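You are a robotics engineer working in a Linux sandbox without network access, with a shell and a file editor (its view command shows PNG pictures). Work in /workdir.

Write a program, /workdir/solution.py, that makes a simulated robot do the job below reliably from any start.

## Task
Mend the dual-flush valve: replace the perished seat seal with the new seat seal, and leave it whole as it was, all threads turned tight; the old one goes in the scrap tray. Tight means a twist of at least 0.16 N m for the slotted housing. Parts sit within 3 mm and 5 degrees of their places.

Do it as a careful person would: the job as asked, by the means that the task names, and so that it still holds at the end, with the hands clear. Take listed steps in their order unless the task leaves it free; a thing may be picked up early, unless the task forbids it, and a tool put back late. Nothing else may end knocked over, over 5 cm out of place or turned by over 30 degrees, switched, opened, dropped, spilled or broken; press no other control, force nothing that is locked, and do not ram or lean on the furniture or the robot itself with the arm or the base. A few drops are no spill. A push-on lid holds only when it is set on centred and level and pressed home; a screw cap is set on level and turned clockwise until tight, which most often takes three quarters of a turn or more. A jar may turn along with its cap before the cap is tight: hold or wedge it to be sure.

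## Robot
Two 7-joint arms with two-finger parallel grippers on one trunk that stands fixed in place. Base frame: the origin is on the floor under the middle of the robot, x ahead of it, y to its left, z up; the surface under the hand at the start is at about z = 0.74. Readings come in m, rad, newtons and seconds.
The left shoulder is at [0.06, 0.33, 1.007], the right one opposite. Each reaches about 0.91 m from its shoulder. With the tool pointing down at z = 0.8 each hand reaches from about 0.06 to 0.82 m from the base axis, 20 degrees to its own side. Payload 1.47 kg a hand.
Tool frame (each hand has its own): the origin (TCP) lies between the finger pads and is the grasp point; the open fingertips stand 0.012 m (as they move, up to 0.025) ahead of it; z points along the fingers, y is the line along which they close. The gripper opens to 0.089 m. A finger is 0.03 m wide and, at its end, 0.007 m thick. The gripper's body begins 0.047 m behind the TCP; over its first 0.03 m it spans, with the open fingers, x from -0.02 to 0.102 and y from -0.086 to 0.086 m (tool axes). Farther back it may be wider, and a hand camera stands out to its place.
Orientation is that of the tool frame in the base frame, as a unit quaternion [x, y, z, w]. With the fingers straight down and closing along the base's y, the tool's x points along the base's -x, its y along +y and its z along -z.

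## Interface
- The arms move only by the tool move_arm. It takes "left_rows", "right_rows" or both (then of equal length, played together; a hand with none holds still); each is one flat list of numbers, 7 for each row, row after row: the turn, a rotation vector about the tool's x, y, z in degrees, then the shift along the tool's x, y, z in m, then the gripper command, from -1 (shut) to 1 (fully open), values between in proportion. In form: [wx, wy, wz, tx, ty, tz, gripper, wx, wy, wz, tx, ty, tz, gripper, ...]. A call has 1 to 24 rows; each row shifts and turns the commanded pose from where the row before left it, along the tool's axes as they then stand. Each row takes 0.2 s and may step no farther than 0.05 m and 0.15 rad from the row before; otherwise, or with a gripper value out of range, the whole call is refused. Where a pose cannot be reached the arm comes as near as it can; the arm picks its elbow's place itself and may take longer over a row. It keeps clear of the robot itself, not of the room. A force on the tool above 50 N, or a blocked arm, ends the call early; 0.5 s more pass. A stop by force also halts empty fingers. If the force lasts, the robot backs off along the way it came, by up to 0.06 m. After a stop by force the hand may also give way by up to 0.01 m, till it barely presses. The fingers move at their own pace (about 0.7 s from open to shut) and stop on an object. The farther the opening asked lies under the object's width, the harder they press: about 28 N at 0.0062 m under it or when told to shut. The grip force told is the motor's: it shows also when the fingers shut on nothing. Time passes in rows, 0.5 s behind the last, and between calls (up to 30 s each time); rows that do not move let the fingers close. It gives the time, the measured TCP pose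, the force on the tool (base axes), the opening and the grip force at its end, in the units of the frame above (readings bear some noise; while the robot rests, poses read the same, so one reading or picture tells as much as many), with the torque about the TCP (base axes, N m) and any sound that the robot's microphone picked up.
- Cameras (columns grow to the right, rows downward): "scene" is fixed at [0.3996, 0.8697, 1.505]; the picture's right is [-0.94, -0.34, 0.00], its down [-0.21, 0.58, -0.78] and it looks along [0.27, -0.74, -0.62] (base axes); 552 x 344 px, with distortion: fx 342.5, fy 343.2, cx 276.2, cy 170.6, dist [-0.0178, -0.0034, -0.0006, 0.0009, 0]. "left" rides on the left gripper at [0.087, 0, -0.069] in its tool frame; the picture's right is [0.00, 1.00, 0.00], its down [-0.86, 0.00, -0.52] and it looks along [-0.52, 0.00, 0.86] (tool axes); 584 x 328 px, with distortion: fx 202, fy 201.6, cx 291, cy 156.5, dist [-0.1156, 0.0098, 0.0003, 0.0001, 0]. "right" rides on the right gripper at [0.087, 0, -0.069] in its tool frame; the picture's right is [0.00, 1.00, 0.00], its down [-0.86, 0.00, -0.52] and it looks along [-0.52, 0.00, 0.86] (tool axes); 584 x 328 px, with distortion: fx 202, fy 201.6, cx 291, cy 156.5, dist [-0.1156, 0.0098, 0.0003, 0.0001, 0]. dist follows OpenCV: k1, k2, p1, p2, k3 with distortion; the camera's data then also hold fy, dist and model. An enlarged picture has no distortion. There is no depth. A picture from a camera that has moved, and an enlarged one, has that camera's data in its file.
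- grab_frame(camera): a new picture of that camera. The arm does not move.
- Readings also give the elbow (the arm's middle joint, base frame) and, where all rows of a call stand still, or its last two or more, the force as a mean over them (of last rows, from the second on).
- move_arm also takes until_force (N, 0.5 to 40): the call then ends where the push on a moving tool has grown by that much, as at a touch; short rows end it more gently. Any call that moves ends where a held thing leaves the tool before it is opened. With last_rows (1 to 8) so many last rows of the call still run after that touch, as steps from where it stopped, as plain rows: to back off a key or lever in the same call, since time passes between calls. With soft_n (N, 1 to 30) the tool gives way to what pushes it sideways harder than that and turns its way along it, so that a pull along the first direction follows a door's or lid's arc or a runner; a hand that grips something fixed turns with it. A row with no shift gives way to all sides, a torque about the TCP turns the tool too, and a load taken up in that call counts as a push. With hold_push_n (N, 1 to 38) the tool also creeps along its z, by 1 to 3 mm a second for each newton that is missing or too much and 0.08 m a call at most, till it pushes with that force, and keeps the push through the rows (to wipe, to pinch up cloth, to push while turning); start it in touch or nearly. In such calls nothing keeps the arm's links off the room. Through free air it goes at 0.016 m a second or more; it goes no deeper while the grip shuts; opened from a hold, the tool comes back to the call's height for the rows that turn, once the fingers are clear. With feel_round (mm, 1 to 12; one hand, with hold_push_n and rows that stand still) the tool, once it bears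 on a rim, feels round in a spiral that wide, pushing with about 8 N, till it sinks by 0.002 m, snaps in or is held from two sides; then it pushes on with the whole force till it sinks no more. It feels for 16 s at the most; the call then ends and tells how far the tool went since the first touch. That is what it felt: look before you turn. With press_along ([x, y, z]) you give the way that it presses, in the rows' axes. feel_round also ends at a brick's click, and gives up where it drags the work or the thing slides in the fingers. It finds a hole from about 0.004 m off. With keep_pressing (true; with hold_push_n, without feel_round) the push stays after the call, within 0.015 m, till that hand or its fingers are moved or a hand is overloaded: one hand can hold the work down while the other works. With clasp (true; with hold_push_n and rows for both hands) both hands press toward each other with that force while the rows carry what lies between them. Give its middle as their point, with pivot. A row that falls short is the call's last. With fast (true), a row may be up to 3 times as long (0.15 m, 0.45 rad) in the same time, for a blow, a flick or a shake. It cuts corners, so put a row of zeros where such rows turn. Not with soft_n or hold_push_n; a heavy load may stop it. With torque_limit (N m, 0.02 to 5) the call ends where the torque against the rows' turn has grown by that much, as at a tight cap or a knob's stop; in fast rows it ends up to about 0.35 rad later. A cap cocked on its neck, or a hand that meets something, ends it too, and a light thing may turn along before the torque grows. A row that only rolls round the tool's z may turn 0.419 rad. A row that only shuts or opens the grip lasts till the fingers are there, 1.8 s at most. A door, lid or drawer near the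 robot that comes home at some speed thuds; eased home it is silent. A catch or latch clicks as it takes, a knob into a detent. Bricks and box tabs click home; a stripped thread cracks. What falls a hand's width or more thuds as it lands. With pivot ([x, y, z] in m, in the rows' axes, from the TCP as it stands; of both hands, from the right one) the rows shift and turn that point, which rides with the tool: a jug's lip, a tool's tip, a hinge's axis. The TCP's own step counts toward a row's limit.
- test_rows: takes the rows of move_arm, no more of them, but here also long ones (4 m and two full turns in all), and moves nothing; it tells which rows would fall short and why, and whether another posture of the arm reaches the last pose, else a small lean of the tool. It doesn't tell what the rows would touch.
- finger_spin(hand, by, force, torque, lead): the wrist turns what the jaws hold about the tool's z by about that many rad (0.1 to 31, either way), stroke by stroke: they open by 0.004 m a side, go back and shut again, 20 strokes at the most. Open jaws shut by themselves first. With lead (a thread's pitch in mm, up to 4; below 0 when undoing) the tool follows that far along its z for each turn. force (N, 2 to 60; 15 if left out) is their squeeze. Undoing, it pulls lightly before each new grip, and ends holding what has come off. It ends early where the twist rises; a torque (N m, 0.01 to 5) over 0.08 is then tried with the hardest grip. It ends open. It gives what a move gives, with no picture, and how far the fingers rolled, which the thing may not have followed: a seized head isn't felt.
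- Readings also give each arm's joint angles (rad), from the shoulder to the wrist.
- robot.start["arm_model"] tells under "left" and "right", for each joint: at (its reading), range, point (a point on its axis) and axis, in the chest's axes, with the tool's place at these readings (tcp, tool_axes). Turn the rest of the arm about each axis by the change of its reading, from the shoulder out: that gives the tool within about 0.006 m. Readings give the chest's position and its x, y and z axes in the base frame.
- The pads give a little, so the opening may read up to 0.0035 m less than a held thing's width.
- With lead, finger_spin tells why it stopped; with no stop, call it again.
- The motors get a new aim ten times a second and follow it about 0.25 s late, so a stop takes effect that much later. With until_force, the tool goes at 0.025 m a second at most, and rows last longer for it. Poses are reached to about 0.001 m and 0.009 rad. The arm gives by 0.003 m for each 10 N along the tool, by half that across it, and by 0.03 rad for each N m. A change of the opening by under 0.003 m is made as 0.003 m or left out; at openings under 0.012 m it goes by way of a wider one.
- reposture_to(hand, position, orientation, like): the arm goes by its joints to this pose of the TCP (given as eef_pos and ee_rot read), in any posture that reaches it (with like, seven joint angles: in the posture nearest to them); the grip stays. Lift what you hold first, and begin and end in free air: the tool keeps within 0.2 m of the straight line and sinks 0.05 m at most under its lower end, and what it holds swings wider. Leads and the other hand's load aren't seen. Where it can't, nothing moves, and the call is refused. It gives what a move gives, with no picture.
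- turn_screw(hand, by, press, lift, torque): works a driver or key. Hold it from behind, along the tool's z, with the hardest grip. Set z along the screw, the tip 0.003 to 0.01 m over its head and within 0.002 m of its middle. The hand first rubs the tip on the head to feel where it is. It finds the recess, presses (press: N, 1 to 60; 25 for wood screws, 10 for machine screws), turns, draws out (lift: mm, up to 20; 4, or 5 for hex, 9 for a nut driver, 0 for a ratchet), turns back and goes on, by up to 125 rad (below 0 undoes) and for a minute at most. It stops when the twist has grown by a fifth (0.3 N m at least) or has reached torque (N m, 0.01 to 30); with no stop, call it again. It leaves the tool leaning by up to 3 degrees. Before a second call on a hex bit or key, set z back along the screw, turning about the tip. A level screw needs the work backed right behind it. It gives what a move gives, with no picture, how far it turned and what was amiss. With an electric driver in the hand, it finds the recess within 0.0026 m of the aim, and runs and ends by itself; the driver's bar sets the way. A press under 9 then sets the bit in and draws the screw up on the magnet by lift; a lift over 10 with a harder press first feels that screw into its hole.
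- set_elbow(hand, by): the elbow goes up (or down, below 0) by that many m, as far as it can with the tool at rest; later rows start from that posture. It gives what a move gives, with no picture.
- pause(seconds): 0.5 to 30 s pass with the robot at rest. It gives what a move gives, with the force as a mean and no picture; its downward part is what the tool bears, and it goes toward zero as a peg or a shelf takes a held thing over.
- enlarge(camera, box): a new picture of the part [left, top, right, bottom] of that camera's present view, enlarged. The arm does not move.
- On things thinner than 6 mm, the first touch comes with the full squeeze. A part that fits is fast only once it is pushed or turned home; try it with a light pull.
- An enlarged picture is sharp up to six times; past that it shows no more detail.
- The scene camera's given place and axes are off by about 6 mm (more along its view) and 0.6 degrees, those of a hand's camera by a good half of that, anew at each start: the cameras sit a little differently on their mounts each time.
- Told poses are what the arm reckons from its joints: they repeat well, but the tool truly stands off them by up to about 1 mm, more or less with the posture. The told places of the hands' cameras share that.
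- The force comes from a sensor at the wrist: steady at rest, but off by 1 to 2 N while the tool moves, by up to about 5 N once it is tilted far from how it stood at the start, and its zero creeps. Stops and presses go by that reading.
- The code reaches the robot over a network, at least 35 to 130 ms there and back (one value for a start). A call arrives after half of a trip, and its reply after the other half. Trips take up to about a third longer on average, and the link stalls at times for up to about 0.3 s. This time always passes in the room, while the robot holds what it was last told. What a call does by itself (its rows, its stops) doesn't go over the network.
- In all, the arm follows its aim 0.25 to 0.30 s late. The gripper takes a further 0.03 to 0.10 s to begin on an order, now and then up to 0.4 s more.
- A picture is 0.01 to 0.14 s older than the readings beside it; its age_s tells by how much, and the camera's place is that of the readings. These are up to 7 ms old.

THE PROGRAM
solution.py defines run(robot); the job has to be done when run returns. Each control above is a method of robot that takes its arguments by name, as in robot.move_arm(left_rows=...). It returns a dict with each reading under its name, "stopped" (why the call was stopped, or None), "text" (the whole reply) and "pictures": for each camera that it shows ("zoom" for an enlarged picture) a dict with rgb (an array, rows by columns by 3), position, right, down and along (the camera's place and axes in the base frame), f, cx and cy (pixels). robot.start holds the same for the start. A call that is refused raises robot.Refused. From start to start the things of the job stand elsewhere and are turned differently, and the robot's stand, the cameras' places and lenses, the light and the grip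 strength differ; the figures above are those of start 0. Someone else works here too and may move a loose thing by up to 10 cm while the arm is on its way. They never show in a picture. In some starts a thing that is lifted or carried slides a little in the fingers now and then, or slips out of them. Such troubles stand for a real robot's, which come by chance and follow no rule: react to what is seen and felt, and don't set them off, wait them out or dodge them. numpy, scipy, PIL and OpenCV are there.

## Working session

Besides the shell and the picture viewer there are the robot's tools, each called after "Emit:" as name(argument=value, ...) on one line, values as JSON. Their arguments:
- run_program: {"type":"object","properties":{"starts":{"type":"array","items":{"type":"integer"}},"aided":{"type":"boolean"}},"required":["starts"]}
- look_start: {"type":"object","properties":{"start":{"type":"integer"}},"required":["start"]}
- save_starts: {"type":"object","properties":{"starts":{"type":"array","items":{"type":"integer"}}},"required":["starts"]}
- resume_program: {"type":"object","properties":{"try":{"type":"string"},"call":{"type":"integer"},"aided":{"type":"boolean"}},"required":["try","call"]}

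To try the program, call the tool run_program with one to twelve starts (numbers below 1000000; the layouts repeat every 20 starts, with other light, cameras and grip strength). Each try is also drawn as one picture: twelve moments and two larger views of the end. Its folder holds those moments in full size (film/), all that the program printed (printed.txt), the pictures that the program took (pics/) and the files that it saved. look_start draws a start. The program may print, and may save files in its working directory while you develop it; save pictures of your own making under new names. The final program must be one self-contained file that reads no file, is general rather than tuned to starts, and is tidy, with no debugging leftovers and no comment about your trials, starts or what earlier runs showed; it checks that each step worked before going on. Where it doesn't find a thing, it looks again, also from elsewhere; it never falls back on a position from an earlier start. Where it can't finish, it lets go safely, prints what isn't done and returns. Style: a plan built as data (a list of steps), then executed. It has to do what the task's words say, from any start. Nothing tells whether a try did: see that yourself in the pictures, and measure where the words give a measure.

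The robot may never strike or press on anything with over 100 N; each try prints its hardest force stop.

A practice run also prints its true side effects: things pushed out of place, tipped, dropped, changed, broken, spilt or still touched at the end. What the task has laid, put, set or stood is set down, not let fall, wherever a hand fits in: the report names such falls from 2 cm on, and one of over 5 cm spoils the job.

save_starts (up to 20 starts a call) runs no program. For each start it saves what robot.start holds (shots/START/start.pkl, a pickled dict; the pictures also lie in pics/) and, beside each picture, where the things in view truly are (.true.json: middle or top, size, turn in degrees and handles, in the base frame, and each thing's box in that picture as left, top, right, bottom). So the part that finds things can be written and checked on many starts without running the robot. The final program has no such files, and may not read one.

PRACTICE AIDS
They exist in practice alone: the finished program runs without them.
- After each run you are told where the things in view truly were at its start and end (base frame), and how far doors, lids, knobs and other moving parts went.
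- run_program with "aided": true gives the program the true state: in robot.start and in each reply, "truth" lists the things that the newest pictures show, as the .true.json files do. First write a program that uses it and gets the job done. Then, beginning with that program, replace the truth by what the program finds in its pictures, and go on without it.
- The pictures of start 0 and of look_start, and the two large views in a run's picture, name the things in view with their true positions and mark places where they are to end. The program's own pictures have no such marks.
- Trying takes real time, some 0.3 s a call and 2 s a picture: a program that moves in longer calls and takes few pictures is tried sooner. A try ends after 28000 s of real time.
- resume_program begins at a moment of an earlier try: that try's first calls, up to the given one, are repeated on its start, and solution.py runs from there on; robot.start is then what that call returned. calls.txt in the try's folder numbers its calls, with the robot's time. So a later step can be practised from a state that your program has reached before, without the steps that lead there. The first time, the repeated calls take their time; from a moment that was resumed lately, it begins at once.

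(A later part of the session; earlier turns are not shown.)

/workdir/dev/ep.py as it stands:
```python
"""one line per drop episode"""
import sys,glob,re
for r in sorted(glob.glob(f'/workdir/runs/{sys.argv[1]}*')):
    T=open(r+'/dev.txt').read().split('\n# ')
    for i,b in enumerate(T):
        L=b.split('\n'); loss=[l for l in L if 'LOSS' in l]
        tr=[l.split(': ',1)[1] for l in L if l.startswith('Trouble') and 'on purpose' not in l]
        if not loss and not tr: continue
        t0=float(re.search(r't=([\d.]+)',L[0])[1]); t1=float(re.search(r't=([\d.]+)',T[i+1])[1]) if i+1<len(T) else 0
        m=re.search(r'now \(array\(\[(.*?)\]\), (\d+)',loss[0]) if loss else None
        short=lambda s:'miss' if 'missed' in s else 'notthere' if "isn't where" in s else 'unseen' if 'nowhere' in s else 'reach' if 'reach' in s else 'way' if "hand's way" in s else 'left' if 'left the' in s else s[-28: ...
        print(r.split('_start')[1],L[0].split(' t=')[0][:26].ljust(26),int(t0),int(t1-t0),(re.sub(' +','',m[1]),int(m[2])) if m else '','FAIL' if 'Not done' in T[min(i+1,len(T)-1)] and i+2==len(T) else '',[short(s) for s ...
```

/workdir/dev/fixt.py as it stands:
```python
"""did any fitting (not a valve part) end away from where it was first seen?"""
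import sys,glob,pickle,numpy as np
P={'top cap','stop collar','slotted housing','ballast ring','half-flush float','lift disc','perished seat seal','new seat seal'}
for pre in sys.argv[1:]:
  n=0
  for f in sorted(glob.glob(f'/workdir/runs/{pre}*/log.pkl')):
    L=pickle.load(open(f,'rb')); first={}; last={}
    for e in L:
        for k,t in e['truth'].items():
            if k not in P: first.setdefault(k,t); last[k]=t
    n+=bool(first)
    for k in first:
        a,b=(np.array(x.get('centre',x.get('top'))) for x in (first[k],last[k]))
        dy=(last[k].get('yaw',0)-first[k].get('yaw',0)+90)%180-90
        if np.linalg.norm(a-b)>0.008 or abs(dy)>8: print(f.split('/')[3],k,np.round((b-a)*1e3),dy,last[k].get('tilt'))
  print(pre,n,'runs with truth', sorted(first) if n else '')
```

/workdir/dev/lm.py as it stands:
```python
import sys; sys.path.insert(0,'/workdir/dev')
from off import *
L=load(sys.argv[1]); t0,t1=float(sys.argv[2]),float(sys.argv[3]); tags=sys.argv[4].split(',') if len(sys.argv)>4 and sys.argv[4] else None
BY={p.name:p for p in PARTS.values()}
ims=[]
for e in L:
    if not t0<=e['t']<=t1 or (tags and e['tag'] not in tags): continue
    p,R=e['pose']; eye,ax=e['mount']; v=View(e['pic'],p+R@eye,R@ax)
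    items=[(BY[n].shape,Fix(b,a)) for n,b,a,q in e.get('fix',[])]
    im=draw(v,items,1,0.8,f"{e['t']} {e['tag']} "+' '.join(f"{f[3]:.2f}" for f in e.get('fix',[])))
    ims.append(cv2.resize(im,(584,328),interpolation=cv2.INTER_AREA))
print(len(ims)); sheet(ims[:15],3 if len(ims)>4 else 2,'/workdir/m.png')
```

Emit:
run_program(starts=[119,120,121,122,123,124,125,126,128,129], aided=true)

```text
start 119: the program ran to its end; ended at 1316 s after 1034 calls; force stops 0; side effects: dv weight on the floor; picture: runs/052_start119/film.png
truly, at the start (base frame, m): new seat seal middle [0.658, 0.099, 0.76], turned -81.0 degrees; stop collar middle [0.66, -0.19, 0.934], turned -90.0 degrees; slotted housing middle [0.66, -0.19, 0.865], turned -90.0 degrees; top cap middle [0.66, -0.19, 0.974], turned -90.0 degrees; scrap top [0.641, -0.515, 0.744], turned -76.0 degrees
truly, at the end (base frame, m): new seat seal middle [0.657, 0.101, 0.76], turned -81.0 degrees; lift disc middle [0.66, -0.19, 0.837], turned -90.0 degrees; half-flush float middle [0.66, -0.19, 0.865], turned -90.0 degrees; stop collar middle [0.52, -0.349, 0.749], turned -105.0 degrees; slotted housing middle [0.461, 0.23, 0.8], turned -160.0 degrees; top cap middle [0.479, -0.13, 0.751], turned -77.0 degrees; perished seat seal middle [0.66, -0.19, 0.825], turned -90.0 degrees; scrap top [0.641, -0.515, 0.744], turned -76.0 degrees
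Trouble while trying to take off the ballast ring: the ballast ring isn't where it seemed to be
Trouble while trying to take off the ballast ring: something is in the hand's way
Trouble while trying to take off the ballast ring: the ballast ring isn't where it seemed to be
Trouble while trying to take off the ballast ring: the ballast ring doesn't lie as it seemed to
Trouble while trying to take off the ballast ring: the ballast ring isn't where it seemed to be
Trouble while trying to take off the ballast ring: something is in the hand's way
Trouble while trying to take off the ballast ring: something is in the hand's way
Not done: take off the ballast ring; take off the float; take off the lift disc; lay the perished seal in the scrap tray; see that the valve stands where it stood; fit th

start 120: the program ran to its end; ended at 1066 s after 745 calls; force stops 0; side effects: none; picture: runs/052_start120/film.png
truly, at the start (base frame, m): new seat seal middle [0.623, 0.455, 0.76], turned -83.0 degrees; stop collar middle [0.61, 0.16, 0.934], turned -90.0 degrees; slotted housing middle [0.61, 0.16, 0.865], turned -90.0 degrees; top cap middle [0.61, 0.16, 0.974], turned -90.0 degrees; perished seat seal middle [0.61, 0.16, 0.825], turned -90.0 degrees; scrap top [0.612, -0.101, 0.744], turned -57.0 degrees
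truly, at the end (base frame, m): new seat seal middle [0.609, 0.16, 0.825], turned -113.0 degrees; lift disc middle [0.61, 0.16, 0.837], turned -90.0 degrees; stop collar middle [0.61, 0.16, 0.934], turned -89.0 degrees; slotted housing middle [0.61, 0.16, 0.865], turned -119.0 degrees; top cap middle [0.61, 0.16, 0.974], turned 125.0 degrees; perished seat seal middle [0.622, -0.116, 0.748], turned -119.0 degrees; scrap top [0.626, -0.122, 0.744], turned -56.0 degrees
Trouble while trying to take off the stop collar: dropped on purpose
Trouble while trying to take off the ballast ring: dropped on purpose
Trouble while trying to fit the housing: dropped on purpose
Trouble while trying to press on the top cap: dropped on purpose
Trouble while trying to press on the top cap: the fingers missed the top cap
The valve is mended.

start 121: the program ran to its end; ended at 823 s after 573 calls; force stops 0; side effects: none; picture: runs/052_start121/film.png
truly, at the start (base frame, m): new seat seal middle [0.684, 0.12, 0.76], turned -103.0 degrees; stop collar middle [0.66, -0.19, 0.934], turned -90.0 degrees; slotted housing middle [0.66, -0.19, 0.865], turned -90.0 degrees; top cap middle [0.66, -0.19, 0.974], turned -90.0 degrees; scrap top [0.666, -0.514, 0.744], turned -127.0 degrees
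truly, at the end (base frame, m): new seat seal middle [0.66, -0.19, 0.825], turned -133.0 degrees; stop collar middle [0.66, -0.189, 0.934], turned -90.0 degrees; slotted housing middle [0.66, -0.19, 0.865], turned -66.0 degrees; top cap middle [0.66, -0.19, 0.974], turned -89.0 degrees; perished seat seal middle [0.656, -0.513, 0.748], turned -117.0 degrees; scrap top [0.667, -0.514, 0.744], turned -127.0 degrees
Trouble while trying to take off the float: dropped on purpose
Trouble while trying to take off the float: stopped in row 4 (right hand): the held thing left the tool; the commanded pose is now the measured one
Trouble while trying to fit the lift disc: dropped on purpose
Trouble while trying to fit the ballast ring: the ballast ring isn't where it seemed to be
The valve is mended.

start 122: the program ran to its end; ended at 2126 s after 1537 calls; force stops 0; side effects: none; picture: runs/052_start122/film.png
truly, at the start (base frame, m): new seat seal middle [0.599, 0.245, 0.76], turned -64.0 degrees; stop collar middle [0.61, -0.04, 0.934], turned -90.0 degrees; slotted housing middle [0.61, -0.04, 0.865], turned -90.0 degrees; top cap middle [0.61, -0.04, 0.974], turned -90.0 degrees; scrap top [0.649, -0.351, 0.744], turned -115.0 degrees
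truly, at the end (base frame, m): new seat seal middle [0.599, 0.245, 0.76], turned -64.0 degrees; lift disc middle [0.289, 0.34, 0.748], turned -47.0 degrees; half-flush float middle [0.309, 0.161, 0.76], turned -54.0 degrees; ballast ring middle [0.51, -0.22, 0.746], turned -104.0 degrees; stop collar middle [0.469, 0.12, 0.749], turned -174.0 degrees; slotted housing middle [0.41, 0.28, 0.8], turned -41.0 degrees; top cap middle [0.432, -0.04, 0.751], turned -65.0 degrees; perished seat seal middle [0.334, -0.121, 0.744], turned -122.0 degrees; scrap top [0.649, -0.351, 0.744], turned -115.0 degrees
Trouble while trying to lay the perished seal in the scrap tray: the perished seat seal won't stand upright
Trouble while trying to lay the perished seal in the scrap tray: the perished seat seal won't stand upright
Trouble while trying to lay the perished seal in the scrap tray: the perished seat seal won't stand upright
Trouble while trying to lay the perished seal in the scrap tray: the perished seat seal won't stand upright
Trouble while trying to lay the perished seal in the scrap tray: the perished seat seal won't stand upright
Trouble while trying to lay the perished seal in the scrap tray: the perished seat seal won't stand upright
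Trouble while trying to lay the perished seal in the scrap tray: the perished seat seal won't stand upright
Not done: lay the perished seal in the scrap tray; see that the valve stands where it stood; fit the new seal; fit the lift disc; fit the float; fit the ballast ring; fit

start 123: the program ran to its end; ended at 141 s after 156 calls; force stops 0; side effects: none; picture: runs/052_start123/film.png
truly, at the start (base frame, m): new seat seal middle [0.608, 0.276, 0.76], turned -63.0 degrees; stop collar middle [0.61, -0.04, 0.934], turned -90.0 degrees; slotted housing middle [0.61, -0.04, 0.865], turned -90.0 degrees; top cap middle [0.61, -0.04, 0.974], turned -90.0 degrees; scrap top [0.659, -0.313, 0.744], turned -70.0 degrees
truly, at the end (base frame, m): new seat seal middle [0.608, 0.276, 0.76], turned -63.0 degrees; stop collar middle [0.61, -0.04, 0.934], turned -90.0 degrees; slotted housing middle [0.61, -0.04, 0.865], turned -90.0 degrees; top cap middle [0.567, -0.006, 0.773], turned 1.0 degrees; perished seat seal middle [0.61, -0.04, 0.825], turned -90.0 degrees; scrap top [0.659, -0.313, 0.744], turned -70.0 degrees
Trouble while trying to take off the top cap: the hand can't get at the place of the top cap
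Trouble while trying to take off the top cap: the hand can't get at the place of the top cap
Trouble while trying to take off the top cap: the hand can't get at the place of the top cap
Trouble while trying to take off the top cap: the hand can't get at the place of the top cap
Trouble while trying to take off the top cap: the hand can't get at the place of the top cap
Trouble while trying to take off the top cap: the hand can't get at the place of the top cap
Trouble while trying to take off the top cap: the hand can't get at the place of the top cap
Not done: take off the top cap; take off the stop collar; unscrew the housing; take off the housing; take off the ballast ring; take off the float; take off the lift disc

start 124: the program ran to its end; ended at 772 s after 517 calls; force stops 0; side effects: none; picture: runs/052_start124/film.png
truly, at the start (base frame, m): new seat seal middle [0.676, 0.093, 0.76], turned -84.0 degrees; stop collar middle [0.66, -0.19, 0.934], turned -90.0 degrees; slotted housing middle [0.66, -0.19, 0.865], turned -90.0 degrees; top cap middle [0.66, -0.19, 0.974], turned -90.0 degrees; perished seat seal middle [0.66, -0.19, 0.825], turned -90.0 degrees; scrap top [0.68, -0.416, 0.744], turned -89.0 degrees
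truly, at the end (base frame, m): new seat seal middle [0.66, -0.189, 0.825], turned -104.0 degrees; stop collar middle [0.659, -0.19, 0.934], turned -89.0 degrees; slotted housing middle [0.66, -0.19, 0.865], turned -68.0 degrees; top cap middle [0.66, -0.19, 0.974], turned -90.0 degrees; perished seat seal middle [0.671, -0.42, 0.748], turned -107.0 degrees; scrap top [0.681, -0.416, 0.744], turned -89.0 degrees
Trouble while trying to fit the float: stopped in row 5 (right hand): the held thing left the tool; the commanded pose is now the measured one
Trouble while trying to fit the ballast ring: stopped in row 6 (right hand): the held thing left the tool; the commanded pose is now the measured one
The valve is mended.

start 125: the program ran to its end; ended at 1095 s after 787 calls; force stops 0; side effects: none; picture: runs/052_start125/film.png
truly, at the start (base frame, m): new seat seal middle [0.623, 0.428, 0.76], turned -80.0 degrees; stop collar middle [0.61, 0.16, 0.934], turned -90.0 degrees; slotted housing middle [0.61, 0.16, 0.865], turned -90.0 degrees; top cap middle [0.61, 0.16, 0.974], turned -90.0 degrees; scrap top [0.593, -0.108, 0.744], turned -75.0 degrees
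truly, at the end (base frame, m): new seat seal middle [0.61, 0.16, 0.825], turned -105.0 degrees; lift disc middle [0.611, 0.16, 0.837], turned -98.0 degrees; half-flush float middle [0.609, 0.16, 0.865], turned -90.0 degrees; ballast ring middle [0.611, 0.16, 0.891], turned -171.0 degrees; stop collar middle [0.391, -0.08, 0.749], turned -124.0 degrees; slotted housing middle [0.22, 0.314, 0.769], turned -80.0 degrees; top cap middle [0.451, 0.04, 0.751], turned -110.0 degrees; perished seat seal middle [0.586, -0.102, 0.748], turned -119.0 degrees; scrap top [0.594, -0.108, 0.744], turned -75.0 degrees
Trouble while trying to fit the housing: the hand can't get at the place of the slotted housing
Trouble while trying to fit the housing: the hand can't get at the place of the slotted housing
Trouble while trying to fit the housing: the hand can't get at the place of the slotted housing
Trouble while trying to fit the housing: the hand can't get at the place of the slotted housing
Trouble while trying to fit the housing: the hand can't get at the place of the slotted housing
Trouble while trying to fit the housing: the hand can't get at the place of the slotted housing
Trouble while trying to fit the housing: the hand can't get at the place of the slotted housing
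Not done: fit the housing; screw the housing tight; fit the stop collar; press on the top cap

start 126: the program ran to its end; ended at 1395 s after 1090 calls; force stops 0; side effects: dv cap on the floor; picture: runs/052_start126/film.png
truly, at the start (base frame, m): new seat seal middle [0.654, -0.03, 0.76], turned -91.0 degrees; stop collar middle [0.61, -0.34, 0.934], turned -90.0 degrees; slotted housing middle [0.61, -0.34, 0.865], turned -90.0 degrees; top cap middle [0.61, -0.34, 0.974], turned -90.0 degrees; scrap top [0.592, -0.584, 0.744], turned -75.0 degrees
truly, at the end (base frame, m): stop collar middle [0.61, -0.339, 0.934], turned -96.0 degrees; slotted housing middle [0.61, -0.34, 0.865], turned -69.0 degrees; perished seat seal middle [0.588, -0.582, 0.748], turned -109.0 degrees; scrap top [0.593, -0.584, 0.744], turned -75.0 degrees
Trouble while trying to press on the top cap: the top cap is nowhere to be seen
Trouble while trying to press on the top cap: the top cap is nowhere to be seen
Trouble while trying to press on the top cap: the top cap is nowhere to be seen
Trouble while trying to press on the top cap: the top cap is nowhere to be seen
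Trouble while trying to press on the top cap: the top cap is nowhere to be seen
Trouble while trying to press on the top cap: the top cap is nowhere to be seen
Trouble while trying to press on the top cap: the top cap is nowhere to be seen
Not done: press on the top cap

start 128: the program ran to its end; ended at 1237 s after 854 calls; force stops 0; side effects: none; picture: runs/052_start128/film.png
truly, at the start (base frame, m): new seat seal middle [0.659, 0.198, 0.76], turned -94.0 degrees; stop collar middle [0.66, -0.09, 0.934], turned -90.0 degrees; slotted housing middle [0.66, -0.09, 0.865], turned -90.0 degrees; top cap middle [0.66, -0.09, 0.974], turned -90.0 degrees; scrap top [0.647, -0.344, 0.744], turned -64.0 degrees
truly, at the end (base frame, m): new seat seal middle [0.661, -0.09, 0.825], turned 130.0 degrees; stop collar middle [0.661, -0.09, 0.934], turned -54.0 degrees; slotted housing middle [0.66, -0.09, 0.865], turned -73.0 degrees; top cap middle [0.66, -0.09, 0.974], turned -91.0 degrees; perished seat seal middle [0.641, -0.346, 0.748], turned -109.0 degrees; scrap top [0.647, -0.344, 0.744], turned -64.0 degrees
Trouble while trying to take off the ballast ring: a pose was out of reach
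Trouble while trying to take off the lift disc: dropped on purpose
Trouble while trying to fit the new seal: dropped on purpose
Trouble while trying to fit the new seal: the fingers missed the new seat seal
Trouble while trying to fit the float: dropped on purpose
Trouble while trying to fit the stop collar: dropped on purpose
Trouble while trying to fit the stop collar: the fingers missed the stop collar
The valve is mended.

start 129: the program ran to its end; ended at 1316 s after 948 calls; force stops 0; side effects: dv scrap was pushed out of place; picture: runs/052_start129/film.png
truly, at the start (base frame, m): new seat seal middle [0.634, 0.261, 0.76], turned -99.0 degrees; stop collar middle [0.61, -0.04, 0.934], turned -90.0 degrees; slotted housing middle [0.61, -0.04, 0.865], turned -90.0 degrees; top cap middle [0.61, -0.04, 0.974], turned -90.0 degrees; perished seat seal middle [0.61, -0.04, 0.825], turned -90.0 degrees; scrap top [0.617, -0.266, 0.744], turned -74.0 degrees
truly, at the end (base frame, m): new seat seal middle [0.611, -0.039, 0.825], turned -125.0 degrees; lift disc middle [0.611, -0.039, 0.837], turned -91.0 degrees; half-flush float middle [0.61, -0.039, 0.865], turned -90.0 degrees; ballast ring middle [0.547, -0.388, 0.75], turned -147.0 degrees; stop collar middle [0.469, 0.121, 0.749], turned -70.0 degrees; slotted housing middle [0.291, 0.222, 0.8], turned -35.0 degrees; top cap middle [0.431, -0.039, 0.751], turned -80.0 degrees; perished seat seal middle [0.481, -0.437, 0.748], turned 122.0 degrees; scrap top [0.494, -0.417, 0.744], turned 163.0 degrees; scrap tray middle [0.494, -0.417, 0.757], turned 163.0 degrees
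Trouble while trying to fit the ballast ring: the ballast ring doesn't sit right in the fingers
Trouble while trying to fit the ballast ring: the ballast ring has left the fingers
Trouble while trying to fit the ballast ring: the fingers missed the ballast ring
Trouble while trying to fit the ballast ring: the hand can't get at the place of the ballast ring
Trouble while trying to fit the ballast ring: the ballast ring isn't where it seemed to be
Trouble while trying to fit the ballast ring: the ballast ring isn't where it seemed to be
Trouble while trying to fit the ballast ring: something is in the hand's way
Not done: fit the ballast ring; fit the housing; screw the housing tight; fit the stop collar; press on the top cap
```

```bash
cd /workdir; python3 dev/ep.py 052 | cut -c1-200; python3 dev/fixt.py 052; awk '/# lay the perished/,0' runs/052_start122/dev.txt | grep -v "^  spot\|mouth" | cut -c1-170 | head -32
```

```text
119 take off the housing       135 169 ('0.044,0.168,0.03', 90)  []
119 take off the ballast ring  305 1006 ('-1.258,-0.458,-0.721', 90) FAIL ['notthere', 'way', 'notthere', " doesn't lie as it seemed to", 'notthere', 'way', 'way']
120 take off the stop collar   44 62 ('-0.132,-0.142,0.009', 0)  []
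120 take off the ballast ring  192 65 ('-0.07,-0.151,0.006', 0)  []
120 fit the housing            568 193 ('0.131,0.297,0.029', 90)  []
120 press on the top cap       852 209 ('-0.194,-0.084,0.011', 180)  ['miss']
121 take off the float         199 109 ('-0.053,-0.05,0.04', 90)  ['left']
121 fit the lift disc          434 78 ('-0.,-0.001,0.096', 0)  []
121 fit the ballast ring       561 61   ['notthere']
122 take off the top cap       18 56 ('-0.069,-0.001,0.028', 0)  []
122 take off the stop collar   74 105 ('-0.032,0.065,0.036', 90)  []
122 take off the float         298 69 ('-0.144,0.02,0.019', 0)  []
122 lay the perished seal in t 403 1718 ('-0.314,-0.292,0.003', 180) FAIL ["eat seal won't stand upright", "eat seal won't stand upright", "eat seal won't stand upright", "eat seal won't stand upright
123 take off the top cap       18 117 ('-0.044,0.034,0.033', 90) FAIL [' at the place of the top cap', ' at the place of the top cap', ' at the place of the top cap', ' at the place of the top cap', '
124 fit the float              410 78 ('-0.21,0.301,0.02', 0)  ['left']
124 fit the ballast ring       488 73 ('-0.161,0.184,0.006', 0)  ['left']
125 take off the housing       127 118 ('-0.089,0.18,0.029', 90)  []
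125 fit the ballast ring       530 149 ('-0.063,-0.099,0.006', 0)  ['miss', 'way']
125 fit the housing            680 411 ('-0.403,0.152,0.029', 90) FAIL ['place of the slotted housing', 'place of the slotted housing', 'place of the slotted housing', 'place of the slotted housing', 
126 fit the new seal           316 118 ('-0.107,0.162,0.018', 139)  []
126 fit the stop collar        683 73 ('-0.079,-0.14,0.008', 0)  []
126 press on the top cap       757 635 ('0.117,0.831,-0.01', 82) FAIL ['unseen', 'unseen', 'unseen', 'unseen', 'unseen', 'unseen', 'unseen']
128 take off the ballast ring  175 295 ('-0.074,-0.044,0.023', 0)  ['reach']
128 take off the lift disc     508 79 ('-0.2,0.2,0.007', 0)  []
128 fit the new seal           640 116 ('-0.037,0.142,0.003', 0)  ['miss']
128 fit the float              806 140 ('-0.151,0.206,0.022', 90)  []
128 fit the stop collar        1100 89 ('-0.061,0.04,0.026', 0)  ['miss']
129 take off the ballast ring  170 121 ('0.002,-0.344,0.006', 0)  ['left']
129 fit the ballast ring       565 746 ('-0.038,-0.211,0.01', 0) FAIL ["n't sit right in the fingers", 'left', 'miss', 'he place of the ballast ring', 'notthere', 'notthere', 'way']
052_start119 dual-flush valve leaflet [20.  0.  0.] -5.0 0
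052_start120 scrap [ 14. -21.   0.] 1.0 None
052_start120 scrap tray [ 14. -21.   0.] 1.0 0
052_start120 dual-flush valve leaflet [8. 0. 0.] -1.0 0
052_start129 scrap [-123. -151.    0.] 57.0 None
052_start129 scrap tray [-125. -151.    0.] 57.0 0
052 10 runs with truth ['dual-flush valve leaflet', 'laundry tub', 'new seal board', 'repair stand', 'scrap', 'scrap tray', 'work t-shirt']
# lay the perished seal in the scrap tray t=403.6 call=289
  hand perished  t=422.1 q=0.90 tilt=1.6 err=[-1.3, -0.0, 2.6] T=0 yaw=-89.0
     slide [0.1, -0.0, -0.8] gap 0.0307 gf 12.2
   ! t=427.2 ['heard: thud']
  DROP mode 2
Trouble while trying to lay the perished seal in the scrap tray: dropped on purpose
  LOSS perished seat seal t 429.9 hand at [-0.044 -0.138  0.371] now (array([-0.314, -0.292,  0.003]), 180) True
  tray ([5.2, 1.3], 0)
  intray perished  t=436.6 NONE true=([0.296, -0.332, 0.744], 180) seen=True
  exam perished  t=446.8 NONE true=([0.296, -0.332, 0.744], 180) seen=True
  exam perished  t=452.1 NONE true=([0.296, -0.332, 0.744], 180) seen=True
  exam perished  t=457.4 NONE true=([0.296, -0.332, 0.744], 180) seen=True
  exam perished  t=497.1 q=0.82 tilt=0.0 err=[0.3, 0.8, 2.1] T=180 yaw=-144.0
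  choose left pick at [-0.32 -0.29] d 0.7 lean 42 swing 16 room 159.3 cost 0.0 spent 1
  near perished  t=505.3 q=0.92 tilt=0.0 err=[-0.5, -1.9, 2.4] T=180 yaw=-144.0
  hand perished  t=511.8 q=0.88 tilt=2.5 err=[-0.8, -1.9, 3.3] T=180 yaw=-144.0
     slide [-0.0, -0.1, -7.9] gap 0.0304 gf 12.3
  choose left lay at [-0.28 -0.08] d 0.52 lean 44 swing 16 room 62.0 cost 0.029 spent 1
  exam perished  t=534.1 q=0.89 tilt=0.0 err=[-1.5, -0.6, 1.7] T=180 yaw=-132.0
  choose left pick at [-0.28 -0.08] d 0.52 lean 42 swing 16 room 59.4 cost 0.0 spent 1
  near perished  t=542.8 q=0.97 tilt=0.0 err=[-1.6, -1.7, 1.1] T=180 yaw=-132.0
  hand perished  t=549.2 q=0.69 tilt=1.6 err=[-2.4, -1.2, 2.4] T=180 yaw=-132.0
     slide [0.4, 0.1, -6.2] gap 0.0304 gf 13.2
  choose left lay at [-0.28 -0.08] d 0.52 lean 43 swing 16 room 61.5 cost 0.029 spent 1
  exam perished  t=569.5 q=0.90 tilt=0.0 err=[0.3, 0.1, 1.8] T=180 yaw=-131.0
  choose left pick at [-0.28 -0.08] d 0.52 lean 42 swing 16 room 56.2 cost 0.0 spent 1
  near perished  t=577.9 q=0.97 tilt=0.0 err=[-1.3, -0.9, 1.2] T=180 yaw=-131.0
  hand perished  t=584.6 q=0.70 tilt=1.0 err=[-2.3, -0.9, 3.3] T=180 yaw=-130.0
     slide [-0.6, 0.1, -7.6] gap 0.0307 gf 13.9
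  choose left lay at [-0.28 -0.08] d 0.52 lean 42 swing 16 room 59.6 cost 0.029 spent 1
  exam perished  t=604.7 q=0.91 tilt=0.0 err=[1.0, -1.0, 1.9] T=180 yaw=-129.0
  choose left pick at [-0.28 -0.08] d 0.52 lean 42 swing 16 room 57.4 cost 0.0 spent 1
```

```bash
cd /workdir; awk '/# take off the top/,0' runs/052_start123/dev.txt | grep -v "^  spot\|mouth" | cut -c1-170 | head -12; awk '/# fit the housing/,0' runs/052_start125/dev.txt | grep -v "^  spot\|mouth" | cut -c1-200 | head -30; python3 dev/lm.py 052_start123 30 62 examine,overlook; cp m.png m1.png
```

```text
# take off the top cap t=18.5 call=21
   ! t=28.5 ['heard: pop']
  hand top cap t=29.5 q=0.76 tilt=1.9 err=[0.6, -1.1, -0.7] T=0 yaw=-90.0
     slide [0.7, -0.0, -0.9] gap 0.0304 gf 19.7
   ! t=32.5 ['heard: thud']
  DROP mode 1
Trouble while trying to take off the top cap: dropped on purpose
  LOSS top cap t 35.1 hand at [-0.144  0.001  0.276] now (array([-0.044,  0.034,  0.033]), 90) True
  exam top cap t=41.9 q=0.55 tilt=90.0 err=[1.1, 0.9, 0.1] T=90 yaw=1.0 ax=90
Trouble while trying to take off the top cap: the hand can't get at the place of the top cap
  exam top cap t=59.1 q=0.72 tilt=90.0 err=[0.8, -0.8, -0.5] T=90 yaw=1.0 ax=-89
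Trouble while trying to take off the top cap: the hand can't get at the place of the top cap
# fit the housing t=680.1 call=469
  exam slotted h t=684.2 q=0.80 tilt=0.0 err=[-0.4, -0.7, -2.2] T=0 yaw=1.0
  choose left pick at [-0.16  0.42] d 0.46 lean 42 swing 16 room 88.3 cost 0.0 spent 1
  near slotted h t=693.2 q=0.90 tilt=0.0 err=[-0.5, 0.4, 0.4] T=0 yaw=1.0
  hand slotted h t=701.7 q=0.74 tilt=0.4 err=[-0.0, -0.4, 0.4] T=0 yaw=1.0
     slide [0.3, 0.1, -0.6] gap 0.058 gf 27.8
   ! t=706.7 ['heard: thud']
  DROP mode 0
Trouble while trying to fit the housing: dropped on purpose
  LOSS slotted housing t 709.2 hand at [-0.079  0.21   0.279] now (array([-0.403,  0.152,  0.029]), 90) True
  exam slotted h t=720.5 NONE true=([0.208, 0.312, 0.769], 90) seen=True
  exam slotted h t=735.7 NONE true=([0.208, 0.312, 0.769], 90) seen=True
  exam slotted h t=745.1 NONE true=([0.208, 0.312, 0.769], 90) seen=True
  exam slotted h t=756.4 NONE true=([0.208, 0.312, 0.769], 90) seen=True
  exam slotted h t=756.4 NONE true=([0.208, 0.312, 0.769], 90) seen=True
  exam slotted h t=769.9 NONE true=([0.208, 0.312, 0.769], 90) seen=True
  exam slotted h t=783.8 NONE true=([0.21, 0.312, 0.769], 90) seen=True
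  exam slotted h t=800.5 NONE true=([0.21, 0.312, 0.769], 90) seen=True
  exam slotted h t=810.1 NONE true=([0.21, 0.312, 0.769], 90) seen=True
  exam slotted h t=823.0 q=0.41 tilt=90.0 err=[441.0, 23.8, 18.6] T=90 yaw=-80.0 ax=-0
  exam slotted h t=829.0 NONE true=([0.21, 0.312, 0.769], 90) seen=True
  exam slotted h t=846.8 NONE true=([0.211, 0.313, 0.769], 90) seen=True
  exam slotted h t=856.7 NONE true=([0.211, 0.313, 0.769], 90) seen=True
  exam slotted h t=866.3 NONE true=([0.211, 0.313, 0.769], 90) seen=True
  exam slotted h t=880.4 NONE true=([0.211, 0.313, 0.769], 90) seen=True
   ! t=887.9 ['test_rows', 'left hand would fall short: row 1, 2 (row 1: the arm would meet the other arm; short by 0.082 m and 0.122 rad; no clear posture reaches the last pose ']
  exam slotted h t=887.9 q=0.20 tilt=90.0 err=[912.8, -307.5, 3.2] T=90 yaw=-80.0 ax=180
  exam slotted h t=903.1 NONE true=([0.212, 0.313, 0.769], 90) seen=True
  exam slotted h t=910.3 NONE true=([0.212, 0.313, 0.769], 90) seen=True
  exam slotted h t=917.6 NONE true=([0.212, 0.313, 0.769], 90) seen=True
5
```

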